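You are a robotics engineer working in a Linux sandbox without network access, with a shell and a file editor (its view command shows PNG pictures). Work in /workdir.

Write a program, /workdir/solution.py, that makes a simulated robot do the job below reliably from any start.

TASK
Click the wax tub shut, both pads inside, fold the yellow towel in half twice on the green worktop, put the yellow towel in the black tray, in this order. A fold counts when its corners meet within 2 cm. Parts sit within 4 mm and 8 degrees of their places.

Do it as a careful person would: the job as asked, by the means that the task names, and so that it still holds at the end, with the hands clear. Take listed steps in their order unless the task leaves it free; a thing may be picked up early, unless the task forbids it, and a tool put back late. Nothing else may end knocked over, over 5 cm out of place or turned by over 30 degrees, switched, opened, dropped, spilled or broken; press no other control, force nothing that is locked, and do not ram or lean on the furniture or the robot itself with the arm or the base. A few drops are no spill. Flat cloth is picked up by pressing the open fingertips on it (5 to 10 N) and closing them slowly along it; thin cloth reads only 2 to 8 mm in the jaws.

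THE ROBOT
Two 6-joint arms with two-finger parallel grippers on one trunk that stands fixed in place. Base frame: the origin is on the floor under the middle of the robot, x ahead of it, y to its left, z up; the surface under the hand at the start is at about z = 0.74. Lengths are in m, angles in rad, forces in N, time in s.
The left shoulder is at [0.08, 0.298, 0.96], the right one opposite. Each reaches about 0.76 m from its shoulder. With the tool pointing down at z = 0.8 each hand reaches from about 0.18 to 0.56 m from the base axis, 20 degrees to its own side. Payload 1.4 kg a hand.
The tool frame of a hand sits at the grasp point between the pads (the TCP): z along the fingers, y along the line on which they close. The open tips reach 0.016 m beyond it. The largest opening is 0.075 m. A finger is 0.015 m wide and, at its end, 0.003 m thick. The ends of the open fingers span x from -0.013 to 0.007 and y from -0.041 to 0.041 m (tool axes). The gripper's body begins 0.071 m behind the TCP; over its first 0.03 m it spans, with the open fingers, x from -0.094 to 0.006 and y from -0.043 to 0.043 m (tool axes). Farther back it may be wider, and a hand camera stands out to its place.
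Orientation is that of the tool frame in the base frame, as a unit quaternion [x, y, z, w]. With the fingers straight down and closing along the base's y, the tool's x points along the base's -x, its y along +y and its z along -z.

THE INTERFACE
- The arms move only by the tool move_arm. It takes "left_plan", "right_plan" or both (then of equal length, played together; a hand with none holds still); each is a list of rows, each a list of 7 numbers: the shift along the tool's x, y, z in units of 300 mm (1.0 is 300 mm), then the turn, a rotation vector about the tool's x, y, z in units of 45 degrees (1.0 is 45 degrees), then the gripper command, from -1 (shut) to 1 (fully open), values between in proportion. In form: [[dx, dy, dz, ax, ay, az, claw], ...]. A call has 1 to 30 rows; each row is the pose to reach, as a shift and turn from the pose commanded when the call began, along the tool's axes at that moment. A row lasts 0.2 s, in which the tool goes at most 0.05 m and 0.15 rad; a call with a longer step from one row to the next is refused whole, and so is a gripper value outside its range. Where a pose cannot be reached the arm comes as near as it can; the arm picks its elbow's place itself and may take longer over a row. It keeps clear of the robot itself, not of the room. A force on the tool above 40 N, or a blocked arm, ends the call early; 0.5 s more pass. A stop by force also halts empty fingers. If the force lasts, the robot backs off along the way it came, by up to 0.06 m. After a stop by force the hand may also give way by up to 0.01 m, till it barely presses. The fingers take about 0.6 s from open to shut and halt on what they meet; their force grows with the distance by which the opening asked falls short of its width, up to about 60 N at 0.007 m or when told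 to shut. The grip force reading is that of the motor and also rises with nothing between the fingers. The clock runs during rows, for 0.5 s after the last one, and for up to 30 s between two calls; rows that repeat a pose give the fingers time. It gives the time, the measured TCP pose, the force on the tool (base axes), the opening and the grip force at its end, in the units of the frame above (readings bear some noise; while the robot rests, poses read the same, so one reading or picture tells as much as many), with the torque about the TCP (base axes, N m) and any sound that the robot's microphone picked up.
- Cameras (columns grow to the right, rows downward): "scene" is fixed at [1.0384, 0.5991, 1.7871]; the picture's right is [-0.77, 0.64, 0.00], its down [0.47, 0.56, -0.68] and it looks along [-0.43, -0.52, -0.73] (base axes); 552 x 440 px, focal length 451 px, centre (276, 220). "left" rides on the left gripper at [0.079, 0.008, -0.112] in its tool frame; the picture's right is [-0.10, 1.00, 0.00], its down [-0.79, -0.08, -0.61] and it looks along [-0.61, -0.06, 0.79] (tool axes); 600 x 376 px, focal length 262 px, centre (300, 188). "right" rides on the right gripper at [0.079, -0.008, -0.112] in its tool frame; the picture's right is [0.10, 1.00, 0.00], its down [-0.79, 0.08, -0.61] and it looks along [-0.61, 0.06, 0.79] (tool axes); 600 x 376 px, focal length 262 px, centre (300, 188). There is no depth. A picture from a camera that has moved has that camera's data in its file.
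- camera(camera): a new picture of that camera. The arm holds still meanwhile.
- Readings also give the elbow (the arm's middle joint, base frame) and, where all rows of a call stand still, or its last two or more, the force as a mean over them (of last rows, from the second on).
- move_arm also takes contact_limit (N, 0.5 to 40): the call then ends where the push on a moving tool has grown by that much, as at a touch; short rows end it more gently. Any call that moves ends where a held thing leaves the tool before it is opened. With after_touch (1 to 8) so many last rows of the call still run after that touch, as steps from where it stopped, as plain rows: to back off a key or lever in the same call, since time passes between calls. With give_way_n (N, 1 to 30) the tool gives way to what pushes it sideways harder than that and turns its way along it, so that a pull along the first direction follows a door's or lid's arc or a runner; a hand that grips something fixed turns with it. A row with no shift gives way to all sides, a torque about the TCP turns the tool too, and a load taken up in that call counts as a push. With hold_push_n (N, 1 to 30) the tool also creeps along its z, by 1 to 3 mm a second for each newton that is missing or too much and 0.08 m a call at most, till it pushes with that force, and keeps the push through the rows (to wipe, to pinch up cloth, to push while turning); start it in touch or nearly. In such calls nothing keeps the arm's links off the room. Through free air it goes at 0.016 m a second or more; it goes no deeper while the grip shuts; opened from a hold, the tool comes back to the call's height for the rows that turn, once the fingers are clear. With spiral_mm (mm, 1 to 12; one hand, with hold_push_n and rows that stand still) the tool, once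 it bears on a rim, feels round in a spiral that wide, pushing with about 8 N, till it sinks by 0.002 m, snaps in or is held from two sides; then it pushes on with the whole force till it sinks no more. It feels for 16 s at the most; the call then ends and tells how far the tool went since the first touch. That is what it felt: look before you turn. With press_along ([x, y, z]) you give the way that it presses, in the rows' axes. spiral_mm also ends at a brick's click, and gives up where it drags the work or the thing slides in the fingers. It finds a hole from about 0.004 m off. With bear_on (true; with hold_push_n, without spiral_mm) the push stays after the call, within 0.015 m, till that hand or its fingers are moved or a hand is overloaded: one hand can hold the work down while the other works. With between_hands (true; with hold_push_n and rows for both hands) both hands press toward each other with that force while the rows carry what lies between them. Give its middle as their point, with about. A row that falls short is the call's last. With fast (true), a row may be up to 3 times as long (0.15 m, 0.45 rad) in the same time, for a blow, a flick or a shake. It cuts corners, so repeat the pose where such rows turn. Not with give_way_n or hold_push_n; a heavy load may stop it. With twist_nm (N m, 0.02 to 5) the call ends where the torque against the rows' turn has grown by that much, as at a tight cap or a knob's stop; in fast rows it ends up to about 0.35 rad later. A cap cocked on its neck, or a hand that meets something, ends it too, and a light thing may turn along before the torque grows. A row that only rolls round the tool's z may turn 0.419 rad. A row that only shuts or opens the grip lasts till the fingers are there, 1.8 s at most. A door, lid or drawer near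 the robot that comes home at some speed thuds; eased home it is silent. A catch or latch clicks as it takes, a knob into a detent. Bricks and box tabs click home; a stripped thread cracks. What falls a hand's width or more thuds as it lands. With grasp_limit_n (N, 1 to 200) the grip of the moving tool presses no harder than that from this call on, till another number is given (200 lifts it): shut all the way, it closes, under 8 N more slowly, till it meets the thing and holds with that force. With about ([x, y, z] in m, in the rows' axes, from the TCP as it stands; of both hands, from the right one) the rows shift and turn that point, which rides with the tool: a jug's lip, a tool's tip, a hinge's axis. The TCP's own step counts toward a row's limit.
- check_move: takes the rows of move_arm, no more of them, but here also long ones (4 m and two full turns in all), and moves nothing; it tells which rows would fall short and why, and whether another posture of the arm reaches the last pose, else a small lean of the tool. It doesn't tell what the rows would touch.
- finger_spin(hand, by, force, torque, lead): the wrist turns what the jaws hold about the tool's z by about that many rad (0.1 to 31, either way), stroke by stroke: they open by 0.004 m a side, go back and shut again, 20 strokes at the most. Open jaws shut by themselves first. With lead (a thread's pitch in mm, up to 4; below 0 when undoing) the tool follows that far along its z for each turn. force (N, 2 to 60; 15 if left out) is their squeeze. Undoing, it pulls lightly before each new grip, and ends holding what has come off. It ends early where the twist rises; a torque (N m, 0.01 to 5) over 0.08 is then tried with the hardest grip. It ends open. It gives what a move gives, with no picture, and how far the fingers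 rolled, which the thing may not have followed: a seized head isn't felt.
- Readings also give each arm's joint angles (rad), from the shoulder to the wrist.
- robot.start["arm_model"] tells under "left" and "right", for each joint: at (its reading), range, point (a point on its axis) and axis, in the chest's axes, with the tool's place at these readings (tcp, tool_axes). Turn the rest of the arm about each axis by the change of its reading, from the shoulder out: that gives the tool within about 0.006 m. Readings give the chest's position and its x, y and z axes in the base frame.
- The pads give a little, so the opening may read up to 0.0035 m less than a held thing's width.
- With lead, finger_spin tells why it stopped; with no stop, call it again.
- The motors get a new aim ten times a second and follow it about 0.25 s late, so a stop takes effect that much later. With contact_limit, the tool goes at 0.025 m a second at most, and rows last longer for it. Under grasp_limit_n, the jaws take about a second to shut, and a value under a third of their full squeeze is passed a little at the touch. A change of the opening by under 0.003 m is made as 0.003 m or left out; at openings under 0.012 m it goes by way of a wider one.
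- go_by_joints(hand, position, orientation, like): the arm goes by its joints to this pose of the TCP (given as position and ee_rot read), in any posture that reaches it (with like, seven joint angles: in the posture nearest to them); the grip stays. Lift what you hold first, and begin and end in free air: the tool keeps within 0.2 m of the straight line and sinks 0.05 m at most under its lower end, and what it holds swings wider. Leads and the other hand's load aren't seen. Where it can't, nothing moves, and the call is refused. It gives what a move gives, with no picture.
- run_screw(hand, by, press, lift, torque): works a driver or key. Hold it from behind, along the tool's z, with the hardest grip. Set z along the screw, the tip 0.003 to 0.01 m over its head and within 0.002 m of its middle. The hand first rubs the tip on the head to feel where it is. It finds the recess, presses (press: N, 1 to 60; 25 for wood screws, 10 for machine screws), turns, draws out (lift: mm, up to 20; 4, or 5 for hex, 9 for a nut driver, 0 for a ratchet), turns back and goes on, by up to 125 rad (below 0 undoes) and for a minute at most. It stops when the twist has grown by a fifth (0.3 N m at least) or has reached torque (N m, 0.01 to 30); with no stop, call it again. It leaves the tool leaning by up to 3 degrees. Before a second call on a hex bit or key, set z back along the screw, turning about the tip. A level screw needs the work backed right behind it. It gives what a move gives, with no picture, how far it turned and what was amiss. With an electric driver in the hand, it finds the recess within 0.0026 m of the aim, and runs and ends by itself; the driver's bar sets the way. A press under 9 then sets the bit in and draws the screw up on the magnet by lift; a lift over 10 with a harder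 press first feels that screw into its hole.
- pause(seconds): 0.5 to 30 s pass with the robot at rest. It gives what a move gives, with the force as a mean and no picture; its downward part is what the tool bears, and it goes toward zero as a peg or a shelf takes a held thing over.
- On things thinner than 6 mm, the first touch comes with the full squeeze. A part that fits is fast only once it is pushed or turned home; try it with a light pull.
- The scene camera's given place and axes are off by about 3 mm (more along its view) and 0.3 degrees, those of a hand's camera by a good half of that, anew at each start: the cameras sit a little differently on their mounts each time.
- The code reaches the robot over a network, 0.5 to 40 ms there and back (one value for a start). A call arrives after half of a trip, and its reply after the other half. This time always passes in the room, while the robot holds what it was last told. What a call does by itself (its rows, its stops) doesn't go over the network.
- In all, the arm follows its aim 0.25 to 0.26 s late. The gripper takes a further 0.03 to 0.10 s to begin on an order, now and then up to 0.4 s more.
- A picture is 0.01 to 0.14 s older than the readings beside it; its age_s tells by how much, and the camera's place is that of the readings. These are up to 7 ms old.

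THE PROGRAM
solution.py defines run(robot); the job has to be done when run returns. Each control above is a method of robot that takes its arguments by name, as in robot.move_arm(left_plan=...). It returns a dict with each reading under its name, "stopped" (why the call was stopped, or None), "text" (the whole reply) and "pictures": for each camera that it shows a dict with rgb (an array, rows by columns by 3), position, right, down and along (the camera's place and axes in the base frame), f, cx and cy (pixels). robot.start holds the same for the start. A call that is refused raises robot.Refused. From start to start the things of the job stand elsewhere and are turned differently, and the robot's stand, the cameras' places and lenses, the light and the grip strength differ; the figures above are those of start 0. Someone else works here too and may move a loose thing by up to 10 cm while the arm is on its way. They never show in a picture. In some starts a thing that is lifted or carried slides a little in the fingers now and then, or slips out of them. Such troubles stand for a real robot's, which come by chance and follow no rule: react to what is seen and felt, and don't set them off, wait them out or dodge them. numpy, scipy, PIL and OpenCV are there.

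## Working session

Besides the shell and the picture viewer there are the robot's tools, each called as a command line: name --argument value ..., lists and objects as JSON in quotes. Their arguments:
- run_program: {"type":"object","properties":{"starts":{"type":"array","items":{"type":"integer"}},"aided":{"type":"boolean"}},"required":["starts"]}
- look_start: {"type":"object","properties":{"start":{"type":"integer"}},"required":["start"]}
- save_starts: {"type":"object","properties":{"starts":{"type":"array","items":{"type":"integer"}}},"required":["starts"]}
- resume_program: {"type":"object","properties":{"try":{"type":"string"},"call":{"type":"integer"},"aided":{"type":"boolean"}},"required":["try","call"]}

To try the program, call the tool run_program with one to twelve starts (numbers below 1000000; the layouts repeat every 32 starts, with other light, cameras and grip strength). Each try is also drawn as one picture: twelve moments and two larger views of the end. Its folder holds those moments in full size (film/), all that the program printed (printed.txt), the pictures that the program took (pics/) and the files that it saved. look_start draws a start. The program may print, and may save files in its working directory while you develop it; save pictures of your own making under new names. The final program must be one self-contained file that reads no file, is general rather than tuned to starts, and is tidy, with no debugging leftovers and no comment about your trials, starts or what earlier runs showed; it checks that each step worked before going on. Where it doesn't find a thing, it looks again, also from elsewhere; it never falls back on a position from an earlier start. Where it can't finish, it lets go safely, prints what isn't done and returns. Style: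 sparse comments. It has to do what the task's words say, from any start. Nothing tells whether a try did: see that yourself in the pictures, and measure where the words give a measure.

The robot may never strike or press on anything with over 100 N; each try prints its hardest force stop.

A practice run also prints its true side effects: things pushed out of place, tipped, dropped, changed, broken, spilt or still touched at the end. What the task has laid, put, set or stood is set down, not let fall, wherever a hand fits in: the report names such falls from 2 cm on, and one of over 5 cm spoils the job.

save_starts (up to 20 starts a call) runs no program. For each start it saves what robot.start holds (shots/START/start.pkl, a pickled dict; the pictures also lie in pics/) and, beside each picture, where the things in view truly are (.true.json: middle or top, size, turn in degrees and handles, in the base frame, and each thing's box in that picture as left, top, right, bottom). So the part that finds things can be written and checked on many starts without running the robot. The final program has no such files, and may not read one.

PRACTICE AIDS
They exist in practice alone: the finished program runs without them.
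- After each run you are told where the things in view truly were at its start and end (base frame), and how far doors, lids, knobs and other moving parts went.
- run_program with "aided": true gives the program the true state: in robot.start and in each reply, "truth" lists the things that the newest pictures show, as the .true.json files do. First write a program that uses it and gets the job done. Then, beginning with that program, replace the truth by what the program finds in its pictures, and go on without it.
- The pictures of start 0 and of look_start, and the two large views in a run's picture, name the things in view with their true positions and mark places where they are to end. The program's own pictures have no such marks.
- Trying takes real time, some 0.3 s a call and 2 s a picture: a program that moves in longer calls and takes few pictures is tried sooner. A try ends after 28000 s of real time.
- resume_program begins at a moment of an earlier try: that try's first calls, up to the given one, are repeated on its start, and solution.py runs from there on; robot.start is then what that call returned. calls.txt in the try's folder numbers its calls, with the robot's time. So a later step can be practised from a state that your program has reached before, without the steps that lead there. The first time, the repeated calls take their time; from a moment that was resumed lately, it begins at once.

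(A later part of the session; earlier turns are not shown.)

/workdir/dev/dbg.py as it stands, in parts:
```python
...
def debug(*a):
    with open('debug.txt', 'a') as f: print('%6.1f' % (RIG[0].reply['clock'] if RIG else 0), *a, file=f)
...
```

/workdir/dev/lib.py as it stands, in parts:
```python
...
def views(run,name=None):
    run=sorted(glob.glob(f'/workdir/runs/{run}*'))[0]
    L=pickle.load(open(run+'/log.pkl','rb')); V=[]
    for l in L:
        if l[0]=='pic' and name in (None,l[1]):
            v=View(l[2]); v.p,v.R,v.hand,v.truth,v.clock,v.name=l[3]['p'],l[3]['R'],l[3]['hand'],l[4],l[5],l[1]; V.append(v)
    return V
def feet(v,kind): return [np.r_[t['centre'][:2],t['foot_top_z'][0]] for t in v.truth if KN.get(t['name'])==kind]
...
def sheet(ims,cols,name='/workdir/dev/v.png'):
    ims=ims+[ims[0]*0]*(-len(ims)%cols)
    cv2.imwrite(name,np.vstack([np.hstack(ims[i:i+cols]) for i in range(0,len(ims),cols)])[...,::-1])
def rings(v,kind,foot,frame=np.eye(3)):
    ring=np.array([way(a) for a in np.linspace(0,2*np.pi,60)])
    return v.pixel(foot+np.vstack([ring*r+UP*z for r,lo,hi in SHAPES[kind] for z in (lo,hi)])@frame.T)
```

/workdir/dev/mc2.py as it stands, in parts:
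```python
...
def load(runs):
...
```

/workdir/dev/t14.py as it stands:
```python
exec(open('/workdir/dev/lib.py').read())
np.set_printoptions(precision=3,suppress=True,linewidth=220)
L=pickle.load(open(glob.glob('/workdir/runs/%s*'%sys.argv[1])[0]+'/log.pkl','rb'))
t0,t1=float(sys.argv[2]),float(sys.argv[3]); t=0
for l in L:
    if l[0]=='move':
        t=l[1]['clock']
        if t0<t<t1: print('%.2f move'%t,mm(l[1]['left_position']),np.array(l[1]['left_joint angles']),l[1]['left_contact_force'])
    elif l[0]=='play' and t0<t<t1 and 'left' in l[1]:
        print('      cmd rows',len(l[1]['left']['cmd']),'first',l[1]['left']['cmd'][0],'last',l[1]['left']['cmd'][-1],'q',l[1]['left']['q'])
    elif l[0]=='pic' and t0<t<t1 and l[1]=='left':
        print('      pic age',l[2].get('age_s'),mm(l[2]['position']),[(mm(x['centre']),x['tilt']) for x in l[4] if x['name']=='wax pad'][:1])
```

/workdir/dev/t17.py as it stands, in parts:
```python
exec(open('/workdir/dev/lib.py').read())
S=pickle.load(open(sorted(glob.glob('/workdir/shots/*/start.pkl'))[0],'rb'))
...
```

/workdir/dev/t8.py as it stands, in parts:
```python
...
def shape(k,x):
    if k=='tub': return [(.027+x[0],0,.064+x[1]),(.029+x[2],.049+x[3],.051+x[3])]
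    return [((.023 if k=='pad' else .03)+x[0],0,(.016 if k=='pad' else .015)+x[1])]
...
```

```bash
cd /workdir && grep -v "TEXT ..heard" runs/115_start376/debug.txt | cut -c1-210 | sed -n 36,135p
```

```text
 121.2 pick lid [349.6 467.6 736.1] [349.7 467.4 736. ] 0.97 TRUE [350. 464. 740.] tilt 0 tilt 0.0
 122.8 floor 2.2 | l tip [344.3 464.7 738.2] F [-0.6 -1.1  7.7] w 74.8 g 0
 128.4 settled [-1.3 -1.2 -0.6] | l tip [348.5 466.2 742.1] F [ 1.3  0.5 -2. ] w 75.0 g 0
 132.7 held lid [348.2 465.9 760.4] 0.87 [-0.1 -0.1  6.8] TRUE [348. 463. 763.] tilt 1
 137.8 held lid [533.3 199.9 836.2] 0.84 [-0.1  0.1  6.6] TRUE [522. 199. 836.] tilt 0
 137.8 align [509.5 211.6 740.9] [509.3 211.6 740.8] 0.7 TRUE [499. 211. 740.] tilt 0 tilt 0.0
 140.7 held lid [501.2 212.6 805.8] 0.86 [0.3 0.2 6.5] TRUE [498. 212. 807.] tilt 3
 140.7 align2 [506.5 213.8 740.9] 0.17 TRUE [499. 211. 740.] tilt 0
 152.9 entered | l tip [510.1 211.1 806. ] F [-1.   0.7  5.3] w 58.2 g 42
 154.2 held lid [509.9 211.5 799.1] 0.87 [0.3 0.5 6.9] TRUE [506. 211. 803.] tilt 1
 157.0 held lid [562.6 199.9 831.1] 0.83 [-0.1  0.1  6.7] TRUE [533. 205. 814.] tilt 1
 157.0 hover tub [509.9 211.8 738.8] [533.5 200.  738.8] 0.36
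 159.4 held lid [570.9 198.1 839.8] 0.83 [0.2 0.1 6.5] TRUE [552. 201. 833.] tilt 7
 159.4 align [515.  208.2 742.5] [514.8 208.1 742.5] 0.72 TRUE [499. 210. 740.] tilt 0 tilt 0.0
 162.8 held lid [512.4 208.  809.9] 0.87 [0.8 0.  6.5] TRUE [509. 208. 812.] tilt 2
 162.8 align2 [501.5 210.9 742.5] 0.57 TRUE [499. 210. 740.] tilt 0
 170.4 entered | l tip [515.  207.9 806.5] F [-3.2  0.5  3.6] w 58.2 g 41
 171.7 held lid [514.5 207.8 799.7] 0.86 [ 0.3 -0.1  6.7] TRUE [510. 208. 803.] tilt 2
 172.7 press 8 | l tip [515.1 207.7 804.4] F [ 3.4  0.  10.9] w 58.2 g 41
 173.6 press 14 | l tip [514.7 207.8 802.3] F [ 2.4 -0.2 14.3] w 58.2 g 41
 174.7 press 20 | l tip [516.4 207.5 793. ] F [ 3.9 -0.6 18.8] w 58.2 g 41
 175.6 press 26 | l tip [515.3 207.7 788.6] F [ 2.4  0.3 24.4] w 58.2 g 41
 176.6 press 32 | l tip [514.  207.9 781.8] F [ 3.9 -1.4 29.2] w 58.2 g 41
 181.3 held lid [586.8 205.6 830.2] 0.19 [3.9 0.4 6.1] TRUE [551. 210. 798.] tilt 21
 181.3 held lid [600.2 210.2 814.1] 0.22 [-7.4  3.8 24.1] TRUE [551. 210. 798.] tilt 21
 181.3 AGAIN the lid has slipped
 185.4 STOP stopped in row 14 (left hand): the arm was blocked; the commanded pose is now the measured one
 196.4 shut [-7.8  1.8 50.4] 0.18 TRUE [300. 322. 740.] tilt 0
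 196.4 inspect [499.3 212.  737.2] 0.85 TRUE [498. 210. 740.] tilt 0 63.0 0.97 [[0.785, 0.801, 0]]
 203.4 pick lid [298.5 323.6 736.2] [298.3 323.8 736.7] 0.98 TRUE [300. 322. 740.] tilt 0 tilt 0.0
 206.1 pick lid [298.3 323.8 736.7] [298.5 323.9 736.5] 1.0 TRUE [300. 322. 740.] tilt 0 tilt 0.0
 207.8 floor 2.4 | l tip [283.7 323.2 738.9] F [ 0.3  2.3 12.6] w 74.8 g 0
 216.9 settled [-4.1 -0.8 -1.8] | l tip [294.3 323.1 741.6] F [ 1.7  0.5 -1.2] w 75.0 g 0
 221.1 held lid [288.5 322.9 760.5] 0.88 [-3.  -0.3  5.1] TRUE [291. 321. 762.] tilt 3
 225.5 held lid [523.2 203.5 828.4] 0.8 [-2.8 -0.   4.5] TRUE [517. 204. 828.] tilt 3
 225.5 align [503.6 210.3 739.1] [503.4 210.6 739.1] 0.62 TRUE [498. 210. 740.] tilt 0 tilt 0.0
 228.3 held lid [493.3 210.8 806.8] 0.84 [-3.2 -0.2  4.7] TRUE [491. 210. 809.] tilt 4
 228.3 align2 [499.1 211.4 739.1] 0.28 TRUE [498. 210. 740.] tilt 0
 251.2 entered | l tip [491.7 212.4 803.1] F [-2.   0.5  9.6] w 58.2 g 41
 252.4 held lid [494.6 211.7 798.4] 0.77 [-2.9 -0.1  4.6] TRUE [492. 211. 804.] tilt 1
 255.4 held lid [528.2 204.4 832.4] 0.81 [-2.9 -0.1  4.4] TRUE [520. 205. 833.] tilt 3
 255.4 align [504.9 209.8 739.1] [504.7 209.8 739.1] 0.66 TRUE [498. 210. 740.] tilt 0 tilt 0.0
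 258.4 held lid [494.5 211.7 806.4] 0.84 [-2.5  0.1  4.5] TRUE [492. 211. 808.] tilt 4
 258.4 align2 [498.6 210.7 739.1] 0.28 TRUE [498. 210. 740.] tilt 0
 286.3 entered | l tip [493.4 211.6 802.9] F [ 0.   0.9 10.7] w 58.2 g 42
 287.6 held lid [496.5 211.2 798.5] 0.78 [-2.9  0.2  4.4] TRUE [493. 211. 804.] tilt 0
 290.6 held lid [529.4 203.8 831.1] 0.82 [-3.6 -0.2  3.9] TRUE [520. 205. 830.] tilt 3
 290.6 align [508.2 208.3 739.9] [507.8 208.4 739.9] 0.63 TRUE [499. 210. 740.] tilt 0 tilt 0.0
 293.4 held lid [496.8 210.9 802.2] 0.84 [-3.  -0.   4.5] TRUE [494. 210. 803.] tilt 4
 293.4 align2 [509.9 211.4 739.9] 0.24 TRUE [499. 210. 740.] tilt 0
 315.0 entered | l tip [502.9 212.  803.4] F [ 0.2  0.1 10.1] w 58.2 g 41
 316.2 held lid [505.7 211.4 798.8] 0.83 [-2.6 -0.   4.7] TRUE [502. 211. 804.] tilt 1
 317.2 press 8 | l tip [492.5 212.  790.4] F [2.  0.2 9.4] w 58.2 g 41
 322.9 hover tub [508.7 208.3 737.3] [493.5 211.1 748.4] 0.78
 325.2 shut [ 3.  -0.8 52.6] 0.98 TRUE [492. 211. 792.] tilt 0
 325.2 MARK first_fold 288
 327.7 find [[245.4, 112.4], [288.9, -227.4], [646.3, -185.6], [598.9, 168.1]] [-15.7   1.7  -1.3  -0.4]
 327.7    TOWEL  [[251, 113, 744], [293, -227, 743], [647, -186, 745], [601, 167, 744]] 0.757 0.98
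 332.8 approach left [247.4  97.5 744. ] [250.5  97.8 744. ]
 332.8 approach right [ 286.9 -212.5  744. ] [ 288.2 -215.   744. ]
 335.3 approach left [250.5  97.8 744. ] [249.3  98.2 744. ]
 335.3 approach right [ 288.2 -215.   744. ] [ 288.4 -214.9  744. ]
 348.4 pressed | l tip [248.7 101.2 744. ] F [ 1.7 -2.1  9.6] w 36.0 g 0 | r tip [ 298.3 -216.4  741.3] F [-1.1  1.5 12.8] w 35.8 g 0
 357.2 shut | l tip [248.9 103.7 745.3] F [ 2.4 -0.6  5.2] w 4.4 g 8 | r tip [ 309.1 -215.1  741.6] F [-1.6  0.9  5.8] w 3.2 g 59
 358.8 lift | l tip [246.6 105.9 777.5] F [ 0.1  1.  -1.6] w 1.4 g 59 | r tip [ 311.8 -213.7  777.5] F [-0.6  0.5 -2.2] w 3.2 g 59
 360.0    TOWEL lift [[247, 115, 768], [314, -223, 780], [640, -187, 745], [585, 167, 744]] 0.786 0.96
 360.0 AGAIN the jaws hold too few layers
 369.2 find [[225.6, 116.4], [286.9, -236.7], [639.6, -185.8], [579.8, 168.5]] [ 0.5 -1.6  1.4  0.1]
 369.2    TOWEL  [[233, 116, 744], [290, -232, 743], [641, -186, 745], [583, 167, 744]] 0.746 1.0
 374.5 approach left [228.2 101.6 744. ] [232.2 100.  744. ]
 374.5 approach right [ 284.3 -221.9  744. ] [ 285.5 -223.9  744. ]
 377.0 approach left [232.2 100.  744. ] [231.6 100.8 744. ]
 377.0 approach right [ 285.5 -223.9  744. ] [ 285.6 -222.6  744. ]
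 389.8 TEXT ["left hand out of reach, approached as far as the arm can: row 1 (row 1: the arm would meet the robot's body; short by 0.003 m and 0.0 rad)"]
 389.8 pressed | l tip [232.6 105.8 744.2] F [ 0.6 -1.4 11.3] w 36.4 g 0 | r tip [ 295.7 -224.   741.4] F [-1.2  2.4 12. ] w 35.6 g 0
 398.9 shut | l tip [236.3 106.8 744.4] F [ 2.  -2.7 11.2] w 2.4 g 59 | r tip [ 304.8 -222.3  741.2] F [-0.9  0.5 11.2] w 4.8 g 14
 400.4 lift | l tip [229.4 112.7 767.2] F [ 1.4 -0.8 -2.3] w 2.2 g 59 | r tip [ 292.9 -224.1  766.4] F [ 0.2  0.9 -1.2] w 4.4 g 12
 401.6    TOWEL lift [[232, 119, 766], [296, -231, 767], [624, -190, 745], [570, 165, 744]] 0.775 0.96
 401.6 shifts [0.]
 404.9 anchored [-0.5  0.2 -9.4]
 405.7 anchored [-2.4 -0.1 -8.8]
 407.2 corner scene left [482.5 143.5 744. ]
 407.2 corner scene right [ 540.1 -209.3  744. ]
 407.2    TOWEL far [[299, 126, 888], [353, -225, 888], [541, -210, 745], [485, 143, 744]] 0.898 0.59
 412.0 overhang left [-30, 'h'] radius 149.5
 412.0 overhang right [0, 'h'] radius 149.5
 412.0 laid | l tip [450.8 136.8 761. ] F [-3.8  1.3  0.5] w 2.2 g 59 | r tip [ 507.8 -195.4  760.5] F [-5.6 -0.8  0.5] w 4.4 g 12
 412.0    TOWEL laid [[451, 145, 762], [509, -206, 761], [541, -210, 745], [485, 143, 744]] 0.772 0.53
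 416.4 FOLD1 | l tip [456.4 137.8 840.1] F [ 4.  -1.5 -0.4] w 35.4 g 0 | r tip [ 510.5 -194.8  840.5] F [ 5.3 -0.1 -0.3] w 34.8 g 0
 417.6    TOWEL FOLD1 [[465, 144, 751], [536, -198, 755], [541, -210, 745], [485, 143, 744]] 0.758 0.53
 417.6 MARK second_fold 361
 421.7 find [[293.9, 117.1], [367.2, -236.7], [544.7, -209.4], [483.9, 151.8]] [ 3.4  0.6  8.4 14.2]
 421.7    TOWEL  [[465, 144, 751], [536, -198, 755], [541, -210, 745], [485, 143, 744]] 0.758 0.53
 421.7 pitch 4.0
 421.7 room 47.0
 425.8 approach right [ 463.6 -224.6  748. ] [ 458.4 -219.7  748. ]
 428.2 approach right [ 458.4 -219.7  748. ] [ 457.2 -219.7  748. ]
 433.1 pressed | r tip [ 452.2 -203.2  742.1] F [0.4 0.3 8.9] w 47.8 g 0
 443.1 shut | r tip [ 450.3 -196.7  744.4] F [ 2.5 -0.7  3.6] w 8.4 g 50
 444.4 lift | r tip [ 448.4 -196.2  777.2] F [-1.  -0.5 -2.5] w 7.0 g 42
```

```bash
cd /workdir && python3 dev/t14.py 115_start376 132 163 | cut -c1-200 | sed 's/\[(array.*//' 
```

```text
132.70 move [350.1 483.4 786.1] [-0.576  0.555  0.     1.915  0.553  1.529 -0.058] [-0.3, 0.2, -2.7]
      pic age 0.037 [264.5 448.6 887.2] 
136.50 move [536.8 192.1 865.7] [ 0.206  1.045  0.     0.698  1.264  1.522 -0.009] [-7.3, 1.7, -1.0]
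      cmd rows 15 first [-0.577  0.477  1.87   0.654  1.53  -0.057] last [ 0.206  1.073  0.686  1.281  1.532 -0.02 ] q [ 0.207  1.045  0.698  1.264  1.522 -0.009]
137.80 move [535.7 192.5 861.8] [ 0.206  1.054  0.     0.698  1.264  1.522 -0.009] [-7.0, 1.7, -0.6]
      pic age 0.04 [448.5 225.8 962.2] 
139.40 move [508.1 207.6 833.9] [ 0.19   0.918  0.     1.065  1.063  1.532 -0.009] [3.1, -1.1, -0.4]
      cmd rows 5 first [ 0.191  0.96   0.844  1.188  1.535 -0.012] last [ 0.184  0.921  1.066  1.061  1.541 -0.013] q [ 0.19   0.918  1.065  1.064  1.532 -0.009]
140.70 move [506.4 207.8 831.1] [ 0.19   0.918  0.     1.075  1.056  1.532 -0.009] [3.6, -0.5, 0.3]
      pic age 0.031 [421.8 238.  934.9] 
141.90 move [510.7 206.8 833.1] [ 0.19   0.913  0.     1.075  1.042  1.532 -0.009] [2.9, -1.0, -1.5]
      cmd rows 3 first [ 0.19   0.9    1.076  1.049  1.538 -0.009] last [ 0.19   0.878  1.076  1.026  1.542 -0.009] q [ 0.191  0.913  1.076  1.043  1.532 -0.009]
143.30 move [518.  205.8 842.5] [ 0.192  0.894  0.     1.072  1.026  1.536 -0.009] [5.5, -1.1, 0.1]
      cmd rows 4 first [ 0.191  0.895  1.076  1.034  1.538 -0.009] last [ 0.191  0.866  1.076  1.018  1.545 -0.009] q [ 0.191  0.893  1.072  1.026  1.536 -0.009]
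144.20 move [514.8 205.9 840.2] [ 0.192  0.894  0.     1.082  1.026  1.536 -0.009] [-1.8, 0.8, 0.5]
      cmd rows 2 first [ 0.191  0.912  1.072  1.035  1.536 -0.009] last [ 0.191  0.924  1.072  1.048  1.536 -0.009] q [ 0.192  0.893  1.083  1.027  1.536 -0.009]
145.20 move [514.3 206.1 839.1] [ 0.192  0.897  0.     1.08   1.03   1.534 -0.009] [-0.2, -0.5, -0.5]
      cmd rows 2 first [ 0.192  0.893  1.083  1.019  1.536 -0.009] last [ 0.192  0.893  1.083  1.014  1.536 -0.009] q [ 0.191  0.897  1.08   1.03   1.534 -0.009]
146.10 move [517.1 205.5 839. ] [ 0.192  0.897  0.     1.08   1.018  1.534 -0.009] [0.4, -0.1, 0.7]
      cmd rows 2 first [ 0.191  0.897  1.08   1.022  1.534 -0.009] last [ 0.191  0.897  1.08   1.01   1.534 -0.009] q [ 0.192  0.897  1.08   1.019  1.534 -0.009]
147.00 move [516.3 204.8 839.2] [ 0.194  0.897  0.     1.079  1.023  1.536 -0.009] [1.1, 0.6, 0.0]
      cmd rows 2 first [ 0.192  0.897  1.08   1.027  1.534 -0.009] last [ 0.192  0.897  1.08   1.035  1.534 -0.009] q [ 0.194  0.897  1.079  1.023  1.536 -0.009]
148.00 move [515.4 204.8 838.9] [ 0.194  0.899  0.     1.079  1.026  1.536 -0.009] [3.1, -0.2, -0.1]
      cmd rows 2 first [ 0.194  0.897  1.079  1.031  1.536 -0.009] last [ 0.194  0.897  1.079  1.04   1.536 -0.009] q [ 0.194  0.898  1.079  1.026  1.536 -0.009]
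149.30 move [512.1 204.8 828.3] [ 0.195  0.918  0.     1.086  1.019  1.534 -0.009] [-1.7, -0.7, 0.8]
      cmd rows 4 first [ 0.194  0.917  1.079  1.026  1.536 -0.009] last [ 0.194  0.949  1.079  1.026  1.536 -0.009] q [ 0.195  0.918  1.087  1.02   1.534 -0.009]
150.50 move [514.  204.  826.1] [ 0.195  0.923  0.     1.084  1.011  1.536 -0.009] [-0.6, 0.4, 3.8]
      cmd rows 3 first [ 0.195  0.936  1.087  1.012  1.534 -0.009] last [ 0.195  0.956  1.087  0.997  1.534 -0.009] q [ 0.196  0.923  1.084  1.011  1.535 -0.009]
151.60 move [513.7 204.4 825.3] [ 0.195  0.923  0.     1.087  1.007  1.534 -0.009] [-4.0, 1.0, 3.6]
      cmd rows 3 first [ 0.196  0.942  1.084  1.003  1.535 -0.009] last [ 0.196  0.968  1.084  0.993  1.535 -0.009] q [ 0.195  0.923  1.088  1.008  1.534 -0.009]
152.90 move [513.8 204.2 824.7] [ 0.195  0.925  0.     1.086  1.007  1.532 -0.009] [-1.0, 0.7, 5.3]
      cmd rows 4 first [ 0.195  0.942  1.088  1.     1.534 -0.009] last [ 0.195  0.978  1.088  0.989  1.534 -0.009] q [ 0.195  0.925  1.087  1.008  1.532 -0.009]
154.20 move [513.8 204.  824.7] [ 0.195  0.925  0.     1.086  1.007  1.531 -0.009] [-1.6, 0.3, 5.8]
      pic age 0.022 [426.2 235.6 925.3] 
155.80 move [544.5 199.4 855.4] [ 0.192  1.107  0.     0.62   1.285  1.531 -0.009] [-7.4, 1.5, -2.1]
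      cmd rows 4 first [ 0.193  0.879  1.026  1.084  1.533 -0.011] last [ 0.191  1.13   0.578  1.334  1.532 -0.01 ] q [ 0.192  1.107  0.621  1.286  1.531 -0.009]
157.00 move [564.6 195.  861.2] [ 0.192  1.103  0.     0.606  1.215  1.529 -0.009] [-8.1, 1.3, -2.4]
      pic age 0.034 [468.1 228.  952.7] 
158.20 move [572.2 194.5 870.6] [ 0.19   1.103  0.     0.569  1.216  1.529 -0.01 ] [0.1, -0.2, -1.8]
      cmd rows 2 first [ 0.191  1.102  0.577  1.334  1.532 -0.01 ] last [ 0.191  1.102  0.577  1.334  1.532 -0.01 ] q [ 0.191  1.102  0.57   1.218  1.529 -0.01 ]
159.40 move [572.2 194.5 870.6] [ 0.19   1.101  0.     0.569  1.216  1.529 -0.01 ] [0.2, 0.6, 0.1]
      pic age 0.048 [472.1 227.9 958.7] 
161.50 move [513.8 200.8 833.3] [ 0.201  0.962  0.     0.988  1.101  1.529 -0.002] [4.2, 0.8, 0.4]
      cmd rows 7 first [ 0.194  1.025  0.689  1.176  1.531 -0.009] last [0.206 0.954 0.999 1.094 1.532 0.007] q [ 0.2    0.961  0.988  1.102  1.529 -0.002]
162.80 move [517.3 200.  836.1] [0.201 0.958 0.    0.981 1.096 1.529 0.   ] [1.8, 0.5, 0.8]
      pic age 0.051 [430.8 231.  938.4] 
```

```bash
cd /workdir && cat > dev/hd.py <<'EOF'
import sys,glob,re,pickle,numpy as np
np.set_printoptions(precision=2,suppress=True,linewidth=200)
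num=lambda s: np.array(s.split(),float)
R=[]
for d in sorted(sum([glob.glob('/workdir/runs/%s_*'%a) for a in sys.argv[1].split(',')],[])):
    T=open(d+'/debug.txt').read()
    L=pickle.load(open(d+'/log.pkl','rb'))
    M={round(l[1]['clock'],1):l[1] for l in L if l[0]=='move'}
    H=[(float(t),num(a)-num(b),float(s)) for t,a,s,b in re.findall(r'(\S+) held \w+ \[(.*?)\] (\S+) \[.*?\] TRUE \[(.*?)\]',T) if float(s)>0.7]
    if not H: continue
    med=np.median([h[1] for h in H],0)
    for t,e,s in H:
        m=M[round(t,1)]
        R.append((d.split('/')[-1],t,e-med,np.array(m['left_joint angles'])[[0,1,3,4,5,6]],np.array(m['left_contact_force']),np.array(m['left_position'])))
print(len(R))
for r in sorted(R,key=lambda r:-r[3][3])[:45]:
    print(r[0],r[1],'err',r[2].round(0),'q',r[3],'F',r[4],r[5])
print()
for r in sorted(R,key=lambda r:r[3][2])[:25]:
    print(r[0],r[1],'err',r[2].round(0),'q',r[3],'F',r[4],r[5])
EOF
python3 dev/hd.py 113,114,115; python3 -c "
import pickle,glob
s=pickle.load(open(sorted(glob.glob('shots/*/start.pkl'))[0],'rb')); print(s['arm_model']['left']['range'])"
```

```text
400
113_start211 286.9 err [ 1. -1.  0.] q [-0.24  1.14  0.55  1.44  1.59  0.07] F [-2.6  0.   0.4] [0.52 0.41 0.86]
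113_start211 94.8 err [ 0.  1. -1.] q [-0.25  1.11  0.59  1.42  1.58  0.07] F [-6.6 -1.9 -0.4] [0.51 0.41 0.86]
113_start211 240.7 err [0. 0. 0.] q [-0.25  1.04  0.72  1.36  1.58  0.07] F [-6.5 -1.4 -0.5] [0.5  0.41 0.86]
114_start211 282.3 err [ 1. -2. -1.] q [-0.28  1.03  0.74  1.36  1.59 -0.53] F [-7.  -1.9 -0.2] [0.5  0.45 0.87]
113_start353 124.5 err [ 1. -1.  1.] q [-0.31  1.05  0.75  1.34  1.58 -0.88] F [-5.4 -2.  -0.1] [0.5  0.48 0.86]
114_start211 87.5 err [ 0.  0. -2.] q [-0.33  1.01  0.79  1.33  1.58 -0.23] F [-7.  -2.8 -0.5] [0.49 0.46 0.87]
115_start371 90.0 err [ 1. -0. -1.] q [-0.22  1.03  0.76  1.33  1.59 -0.24] F [-5.9 -1.6 -0.9] [0.51 0.41 0.86]
113_start353 41.5 err [ 0. -1.  0.] q [-0.3   1.02  0.8   1.32  1.57 -0.88] F [-6.5 -2.8  0.1] [0.5  0.47 0.86]
115_start371 162.0 err [ 0. -0. -0.] q [-0.26  1.01  0.8   1.31  1.59  0.07] F [-6.3 -1.1 -0.9] [0.5  0.42 0.86]
115_start360 90.8 err [ 0. -0.  0.] q [ 0.07  0.97  0.89  1.29  1.58 -1.65] F [-6.2  0.8 -1.2] [0.55 0.31 0.86]
113_start1020 70.8 err [ 0. -0.  0.] q [-0.32  0.86  1.08  1.28  1.58 -0.  ] F [-5.8 -1.5 -0.6] [0.45 0.43 0.86]
115_start356 120.7 err [1. 0. 0.] q [0.34 0.86 1.08 1.27 1.58 0.09] F [-6.2  2.2 -1.5] [0.45 0.16 0.86]
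113_start1020 108.7 err [ 0.  0. -0.] q [-0.33  0.86  1.08  1.27  1.58 -0.  ] F [-3.3 -1.5 -0.8] [0.45 0.43 0.86]
115_start356 194.3 err [1. 0. 1.] q [0.34 0.85 1.09 1.27 1.58 0.1 ] F [-4.7  3.  -0.5] [0.45 0.16 0.86]
115_start360 139.5 err [ 0. -0.  0.] q [ 0.08  0.96  0.91  1.27  1.57 -1.64] F [-6.8  0.1 -1.6] [0.55 0.3  0.86]
113_start1020 147.9 err [ 1. -0.  1.] q [-0.32  0.85  1.09  1.26  1.58  0.  ] F [-4.1 -1.2 -0.5] [0.45 0.43 0.86]
113_start353 84.6 err [3. 0. 0.] q [-0.45  1.04  0.75  1.26  1.57  0.03] F [-6.7 -3.6 -0.8] [0.49 0.51 0.86]
115_start376 137.8 err [8. 0. 2.] q [ 0.21  1.05  0.7   1.26  1.52 -0.01] F [-7.   1.7 -0.6] [0.54 0.19 0.86]
114_start1016 133.7 err [6. 1. 2.] q [ 0.2   1.04  0.72  1.26  1.52 -0.01] F [-5.7  1.6 -1.7] [0.53 0.2  0.86]
115_start376 290.6 err [ 6. -2.  3.] q [ 0.2   1.05  0.73  1.26  1.53 -0.01] F [-6.5  0.9 -1.3] [0.53 0.2  0.85]
115_start380 45.3 err [ 1. -1. -1.] q [-0.33  0.86  1.1   1.26  1.58 -0.01] F [-4.8 -2.2 -1.3] [0.45 0.43 0.86]
113_start216 99.7 err [ 6. -2.  1.] q [ 0.2   1.03  0.75  1.26  1.53 -0.01] F [-6.2  1.8 -0.8] [0.53 0.2  0.86]
113_start216 136.8 err [6. 0. 1.] q [ 0.21  1.03  0.74  1.26  1.52 -0.01] F [-7.8  1.1 -1. ] [0.53 0.19 0.86]
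113_start352 46.2 err [-0.  0. -0.] q [-0.08  0.9   1.02  1.26  1.62 -1.54] F [-6.7 -0.5 -0.8] [0.52 0.39 0.86]
113_start1020 163.0 err [0. 0. 2.] q [-0.31  0.85  1.11  1.25  1.58  0.  ] F [-5.  -1.4 -0.3] [0.45 0.43 0.86]
113_start352 125.0 err [-0.  0.  1.] q [-0.09  0.9   1.02  1.25  1.62 -1.54] F [-5.4 -0.6 -0.8] [0.52 0.4  0.86]
115_start380 103.4 err [1. 0. 0.] q [-0.31  0.83  1.13  1.25  1.58 -0.01] F [-5.1 -1.9 -0.5] [0.44 0.42 0.86]
113_start216 45.9 err [ 5. -2.  1.] q [ 0.2   1.02  0.76  1.25  1.52 -0.01] F [-5.7  1.9 -0.9] [0.53 0.2  0.86]
114_start216 81.8 err [ 6. -1.  1.] q [ 0.2   1.02  0.76  1.25  1.52 -0.02] F [-6.5  2.   0.3] [0.53 0.2  0.86]
115_start356 178.6 err [1. 1. 1.] q [0.34 0.85 1.1  1.25 1.58 0.09] F [-4.8  1.6 -0.6] [0.45 0.16 0.86]
115_start376 44.7 err [ 6. -1.  1.] q [ 0.2   1.02  0.76  1.25  1.52 -0.01] F [-6.2  1.6 -1. ] [0.53 0.2  0.86]
115_start380 88.2 err [ 1. -1. -0.] q [-0.33  0.84  1.13  1.24  1.58 -0.01] F [-5.7 -2.  -0.7] [0.44 0.43 0.86]
114_start216 122.0 err [5. 0. 1.] q [ 0.21  1.01  0.78  1.24  1.52 -0.02] F [-6.1  1.5 -0.7] [0.53 0.19 0.86]
115_start360 93.7 err [ 0.  1. -0.] q [ 0.02  1.    0.9   1.24  1.58 -1.71] F [ 1.1 -1.   1.2] [0.56 0.34 0.84]
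113_start216 51.2 err [ 4. -1.  2.] q [ 0.2   1.02  0.78  1.24  1.52 -0.01] F [-5.4  1.1 -1.3] [0.53 0.2  0.86]
115_start356 49.5 err [-0. -1. -0.] q [0.32 0.83 1.13 1.24 1.59 0.1 ] F [ 4.4 -2.3  0.2] [0.44 0.17 0.86]
113_start216 40.4 err [ 4. -1.  1.] q [ 0.2   1.01  0.78  1.24  1.52 -0.01] F [-7.3  1.7 -1.5] [0.53 0.2  0.86]
114_start1016 188.1 err [ 5. -1.  1.] q [ 0.2   1.01  0.78  1.24  1.53 -0.01] F [-7.1  0.8 -1.5] [0.53 0.2  0.86]
114_start216 41.8 err [ 5. -0.  1.] q [ 0.21  1.    0.79  1.24  1.52 -0.02] F [-6.8  1.2 -0.3] [0.53 0.2  0.86]
115_start360 47.0 err [ 1. -0. -2.] q [-0.23  0.92  0.98  1.24  1.58  1.54] F [-6.6 -1.9 -1.3] [0.54 0.37 0.85]
115_start376 255.4 err [ 5. -1.  1.] q [ 0.2   1.03  0.77  1.24  1.53 -0.01] F [-7.   2.1 -1.5] [0.53 0.2  0.86]
114_start1016 45.1 err [ 5. -0.  0.] q [ 0.2   1.02  0.77  1.23  1.53 -0.01] F [-6.3  1.6 -0.4] [0.53 0.2  0.86]
115_start376 94.6 err [ 5. -0.  1.] q [ 0.2   1.01  0.78  1.23  1.53 -0.01] F [-6.3  0.5 -1.1] [0.53 0.2  0.86]
115_start380 143.1 err [ 2. -1.  0.] q [-0.31  0.83  1.15  1.23  1.57 -0.  ] F [-4.5 -1.5 -0.4] [0.44 0.43 0.86]
113_start1016 42.3 err [ 5. -1.  0.] q [ 0.2   1.    0.79  1.23  1.53 -0.01] F [-5.5  1.6 -1.3] [0.53 0.2  0.86]

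113_start211 286.9 err [ 1. -1.  0.] q [-0.24  1.14  0.55  1.44  1.59  0.07] F [-2.6  0.   0.4] [0.52 0.41 0.86]
115_start376 159.4 err [16. -3.  9.] q [ 0.19  1.1   0.57  1.22  1.53 -0.01] F [0.2 0.6 0.1] [0.57 0.19 0.87]
113_start211 94.8 err [ 0.  1. -1.] q [-0.25  1.11  0.59  1.42  1.58  0.07] F [-6.6 -1.9 -0.4] [0.51 0.41 0.86]
115_start376 157.0 err [26. -6. 19.] q [ 0.19  1.1   0.61  1.22  1.53 -0.01] F [-8.1  1.3 -2.4] [0.56 0.2  0.86]
115_start376 137.8 err [8. 0. 2.] q [ 0.21  1.05  0.7   1.26  1.52 -0.01] F [-7.   1.7 -0.6] [0.54 0.19 0.86]
113_start211 134.1 err [ 3. -5.  1.] q [0.26 1.19 0.72 0.95 1.57 0.06] F [ 0.   0.2 -1.2] [0.58 0.16 0.79]
113_start211 240.7 err [0. 0. 0.] q [-0.25  1.04  0.72  1.36  1.58  0.07] F [-6.5 -1.4 -0.5] [0.5  0.41 0.86]
114_start1016 133.7 err [6. 1. 2.] q [ 0.2   1.04  0.72  1.26  1.52 -0.01] F [-5.7  1.6 -1.7] [0.53 0.2  0.86]
115_start376 290.6 err [ 6. -2.  3.] q [ 0.2   1.05  0.73  1.26  1.53 -0.01] F [-6.5  0.9 -1.3] [0.53 0.2  0.85]
114_start211 282.3 err [ 1. -2. -1.] q [-0.28  1.03  0.74  1.36  1.59 -0.53] F [-7.  -1.9 -0.2] [0.5  0.45 0.87]
113_start216 136.8 err [6. 0. 1.] q [ 0.21  1.03  0.74  1.26  1.52 -0.01] F [-7.8  1.1 -1. ] [0.53 0.19 0.86]
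113_start353 84.6 err [3. 0. 0.] q [-0.45  1.04  0.75  1.26  1.57  0.03] F [-6.7 -3.6 -0.8] [0.49 0.51 0.86]
113_start353 124.5 err [ 1. -1.  1.] q [-0.31  1.05  0.75  1.34  1.58 -0.88] F [-5.4 -2.  -0.1] [0.5  0.48 0.86]
113_start216 99.7 err [ 6. -2.  1.] q [ 0.2   1.03  0.75  1.26  1.53 -0.01] F [-6.2  1.8 -0.8] [0.53 0.2  0.86]
115_start376 44.7 err [ 6. -1.  1.] q [ 0.2   1.02  0.76  1.25  1.52 -0.01] F [-6.2  1.6 -1. ] [0.53 0.2  0.86]
115_start371 90.0 err [ 1. -0. -1.] q [-0.22  1.03  0.76  1.33  1.59 -0.24] F [-5.9 -1.6 -0.9] [0.51 0.41 0.86]
113_start216 45.9 err [ 5. -2.  1.] q [ 0.2   1.02  0.76  1.25  1.52 -0.01] F [-5.7  1.9 -0.9] [0.53 0.2  0.86]
114_start216 81.8 err [ 6. -1.  1.] q [ 0.2   1.02  0.76  1.25  1.52 -0.02] F [-6.5  2.   0.3] [0.53 0.2  0.86]
114_start1016 45.1 err [ 5. -0.  0.] q [ 0.2   1.02  0.77  1.23  1.53 -0.01] F [-6.3  1.6 -0.4] [0.53 0.2  0.86]
115_start376 255.4 err [ 5. -1.  1.] q [ 0.2   1.03  0.77  1.24  1.53 -0.01] F [-7.   2.1 -1.5] [0.53 0.2  0.86]
115_start376 94.6 err [ 5. -0.  1.] q [ 0.2   1.01  0.78  1.23  1.53 -0.01] F [-6.3  0.5 -1.1] [0.53 0.2  0.86]
113_start216 51.2 err [ 4. -1.  2.] q [ 0.2   1.02  0.78  1.24  1.52 -0.01] F [-5.4  1.1 -1.3] [0.53 0.2  0.86]
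114_start216 122.0 err [5. 0. 1.] q [ 0.21  1.01  0.78  1.24  1.52 -0.02] F [-6.1  1.5 -0.7] [0.53 0.19 0.86]
114_start1016 188.1 err [ 5. -1.  1.] q [ 0.2   1.01  0.78  1.24  1.53 -0.01] F [-7.1  0.8 -1.5] [0.53 0.2  0.86]
113_start216 40.4 err [ 4. -1.  1.] q [ 0.2   1.01  0.78  1.24  1.52 -0.01] F [-7.3  1.7 -1.5] [0.53 0.2  0.86]
[[-2.58309, 3.01942], [-1.53589, 2.05949], [0.0, 0.0], [0.03491, 3.05433], [-1.53589, 1.53589], [0.03491, 3.10669], [-2.05949, 2.05949]]
```

```bash
cd /workdir && cat > /tmp/h.py <<'EOF'
exec(open('/workdir/dev/lib.py').read())
V=views('115_start376')
S=[v for v in V if 137<v.clock<160]
print([(v.name,v.clock) for v in S])
ims=[]
for v in S:
    im=np.zeros((440,600,3),np.uint8); im[:v.rgb.shape[0],:v.rgb.shape[1]]=v.rgb
    if v.name=='left':
        for u in rings(v,'tub',feet(v,'tub')[0]): cv2.circle(im,tuple(u.round().astype(int).tolist()),1,(255,0,0),-1)
    cv2.putText(im,'%s %.1f'%(v.name,v.clock),(5,430),0,0.6,(255,255,0),1)
    ims.append(im)
sheet(ims,3)
EOF
python3 /tmp/h.py; grep calibrated runs/11[345]_*/debug.txt | cut -c1-150
```

```text
[('left', 137.8), ('left', 140.7), ('left', 154.2), ('left', 157.0), ('scene', 157.0), ('left', 159.4)]
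runs/113_start1016/debug.txt:  12.8 calibrated [19, 18] [array([0.5, 0.7, 0.2, 6.4, 2.2, 0.8]), array([ 0.5,  0.2,  0.1, -3.1,  0.7, -1.4])]
runs/113_start1018/debug.txt:  12.0 calibrated [17, 16] [array([ 0.1,  0.2,  0.6,  1.9, -1.1, -3.3]), array([ 0.1,  0.5, -0. , -2. ,  0. ,  1.1])]
runs/113_start1020/debug.txt:  13.1 calibrated [20, 17] [array([ 0.2,  0.1, -0.4, -3.8, -0.6,  1.6]), array([-0.2,  0.3,  0.4,  1.6, -2.4, -0.5])]
runs/113_start1022/debug.txt:  12.6 calibrated [23, 17] [array([-0.3,  0.1,  0.4,  3.5,  0.1, -1. ]), array([-0.1,  0.4,  0.1, -1.3, -0.1,  4.3])]
runs/113_start211/debug.txt:  12.3 calibrated [21, 13] [array([-0.3,  0.3,  0.5,  0.3, -0.5, -4.6]), array([-0.5,  0.1,  0.1, -0.3,  0.1,  1.6])]
runs/113_start216/debug.txt:  11.5 calibrated [19, 17] [array([0.7, 0.8, 0.5, 5.6, 2.6, 1.4]), array([ 0.4,  0. , -0.1, -3. ,  0.6, -1.5])]
runs/113_start346/debug.txt:  11.5 calibrated [19, 16] [array([ 0.1,  0.1,  0.5,  2.1, -1.2, -3.4]), array([ 0.2,  0.4,  0. , -1.6, -0.2,  1.5])]
runs/113_start348/debug.txt:  11.8 calibrated [21, 18] [array([ 0.2,  0.2, -0.2, -3.7, -0.3,  2. ]), array([-0.1,  0. ,  0.2,  1.8, -2.4, -0.6])]
runs/113_start350/debug.txt:  12.3 calibrated [21, 18] [array([-0.3,  0.2,  0.5,  3.5,  0.2, -1.2]), array([ 0.1,  0.4,  0.1, -1.5, -0.3,  4.3])]
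runs/113_start352/debug.txt:  11.8 calibrated [21, 16] [array([-0.1,  0.2,  0.5, -2.3, -2.6, -2. ]), array([ 0.1, -0. ,  0.4,  0.7, -0.9,  1.4])]
runs/113_start353/debug.txt:  11.6 calibrated [21, 14] [array([ 0.2,  0.1,  0.7, -0.5, -0.2, -1.5]), array([ 0.8,  0.2,  0.3,  2.3,  1.8, -2.5])]
runs/113_start354/debug.txt:  12.8 calibrated [20, 18] [array([0.3, 0.5, 0.6, 2.9, 1.4, 1.7]), array([-0.1,  0.1,  0.5, -0.1, -2.2, -1.2])]
runs/114_start1016/debug.txt:  12.9 calibrated [19, 18] [array([0.6, 0.8, 0.1, 6.4, 2.2, 0.9]), array([ 0.5,  0.2,  0.1, -3.2,  0.7, -1.3])]
runs/114_start211/debug.txt:  12.0 calibrated [20, 13] [array([-0.3,  0.4,  0.6,  0.1, -0.5, -4.6]), array([-0.5, -0. ,  0.1, -0.2,  0.1,  1.5])]
runs/114_start216/debug.txt:  11.3 calibrated [18, 17] [array([0.8, 0.7, 0.5, 5.6, 2.6, 1.4]), array([ 0.5,  0. , -0. , -3.1,  0.6, -1.4])]
runs/114_start354/debug.txt:  12.8 calibrated [20, 18] [array([0.3, 0.4, 0.6, 3. , 1.4, 1.7]), array([-0.1,  0.1,  0.5, -0.1, -2.2, -1.2])]
runs/115_start355/debug.txt:  12.9 calibrated [20, 15] [array([ 0.3,  0.3,  0.7,  2.3,  1.2, -0.8]), array([ 0.1, -0.1,  0.2,  3.7,  1.5, -2.9])]
runs/115_start356/debug.txt:  13.2 calibrated [19, 12] [array([-0.2,  0.3,  0.3, -3.9, -0.8, -6. ]), array([-0.2, -0.1,  0.4, -1.1, -1.1, -2.6])]
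runs/115_start357/debug.txt:  11.4 calibrated [21, 16] [array([ 0.2,  0.3,  0.3,  0.5, -2.8,  0.9]), array([ 0.3,  0.1,  0.1,  0.3, -0.5, -3.1])]
runs/115_start358/debug.txt:  11.9 calibrated [24, 14] [array([ 0.4,  0.6, -0.3, -3.4,  1.4, -3.3]), array([ 0.4,  0.2,  0.3,  2.9,  1. , -0.8])]
runs/115_start359/debug.txt:  11.7 calibrated [23, 16] [array([0. , 0.3, 0.5, 2.8, 1.3, 1.5]), array([-0.3,  0. ,  0.2, -1.4,  0.1, -1.7])]
runs/115_start360/debug.txt:  13.2 calibrated [17, 14] [array([-0.1,  0.5,  0.7, -0.4, -0.1,  3.1]), array([ 0.2,  0.1,  0.1,  0.6,  1.9, -0.4])]
runs/115_start371/debug.txt:  11.9 calibrated [25, 13] [array([-0.5,  0.9,  0.2,  0.1, -0.6, -4.3]), array([-0.4,  0.3, -0. , -0.7, -0.1,  1.3])]
runs/115_start376/debug.txt:  11.8 calibrated [21, 16] [array([0.5, 0.3, 0.2, 6.6, 2.2, 0.9]), array([ 0.6,  0.2,  0.2, -3.2,  0.7, -1.3])]
runs/115_start378/debug.txt:  11.8 calibrated [18, 13] [array([-0.2,  0.2,  0.6,  2. , -1.3, -4.1]), array([-0.2,  0.2,  0.2, -1.6, -0.4,  1.3])]
runs/115_start380/debug.txt:  12.2 calibrated [22, 17] [array([ 0.3,  0.5, -0.2, -4. , -0.3,  2. ]), array([-0. ,  0.3,  0.4,  1.4, -2.4, -0.3])]
runs/115_start382/debug.txt:  11.7 calibrated [24, 16] [array([ 0.3,  0.2,  0.4,  3.4,  0.3, -0.6]), array([ 0.1,  0.1,  0.1, -1.1, -0.2,  4.6])]
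runs/115_start386/debug.txt:  11.9 calibrated [21, 17] [array([0.5, 0.4, 0.8, 2.7, 1.4, 2.2]), array([-0.1,  0. ,  0.4, -0.1, -2.1, -1. ])]
```

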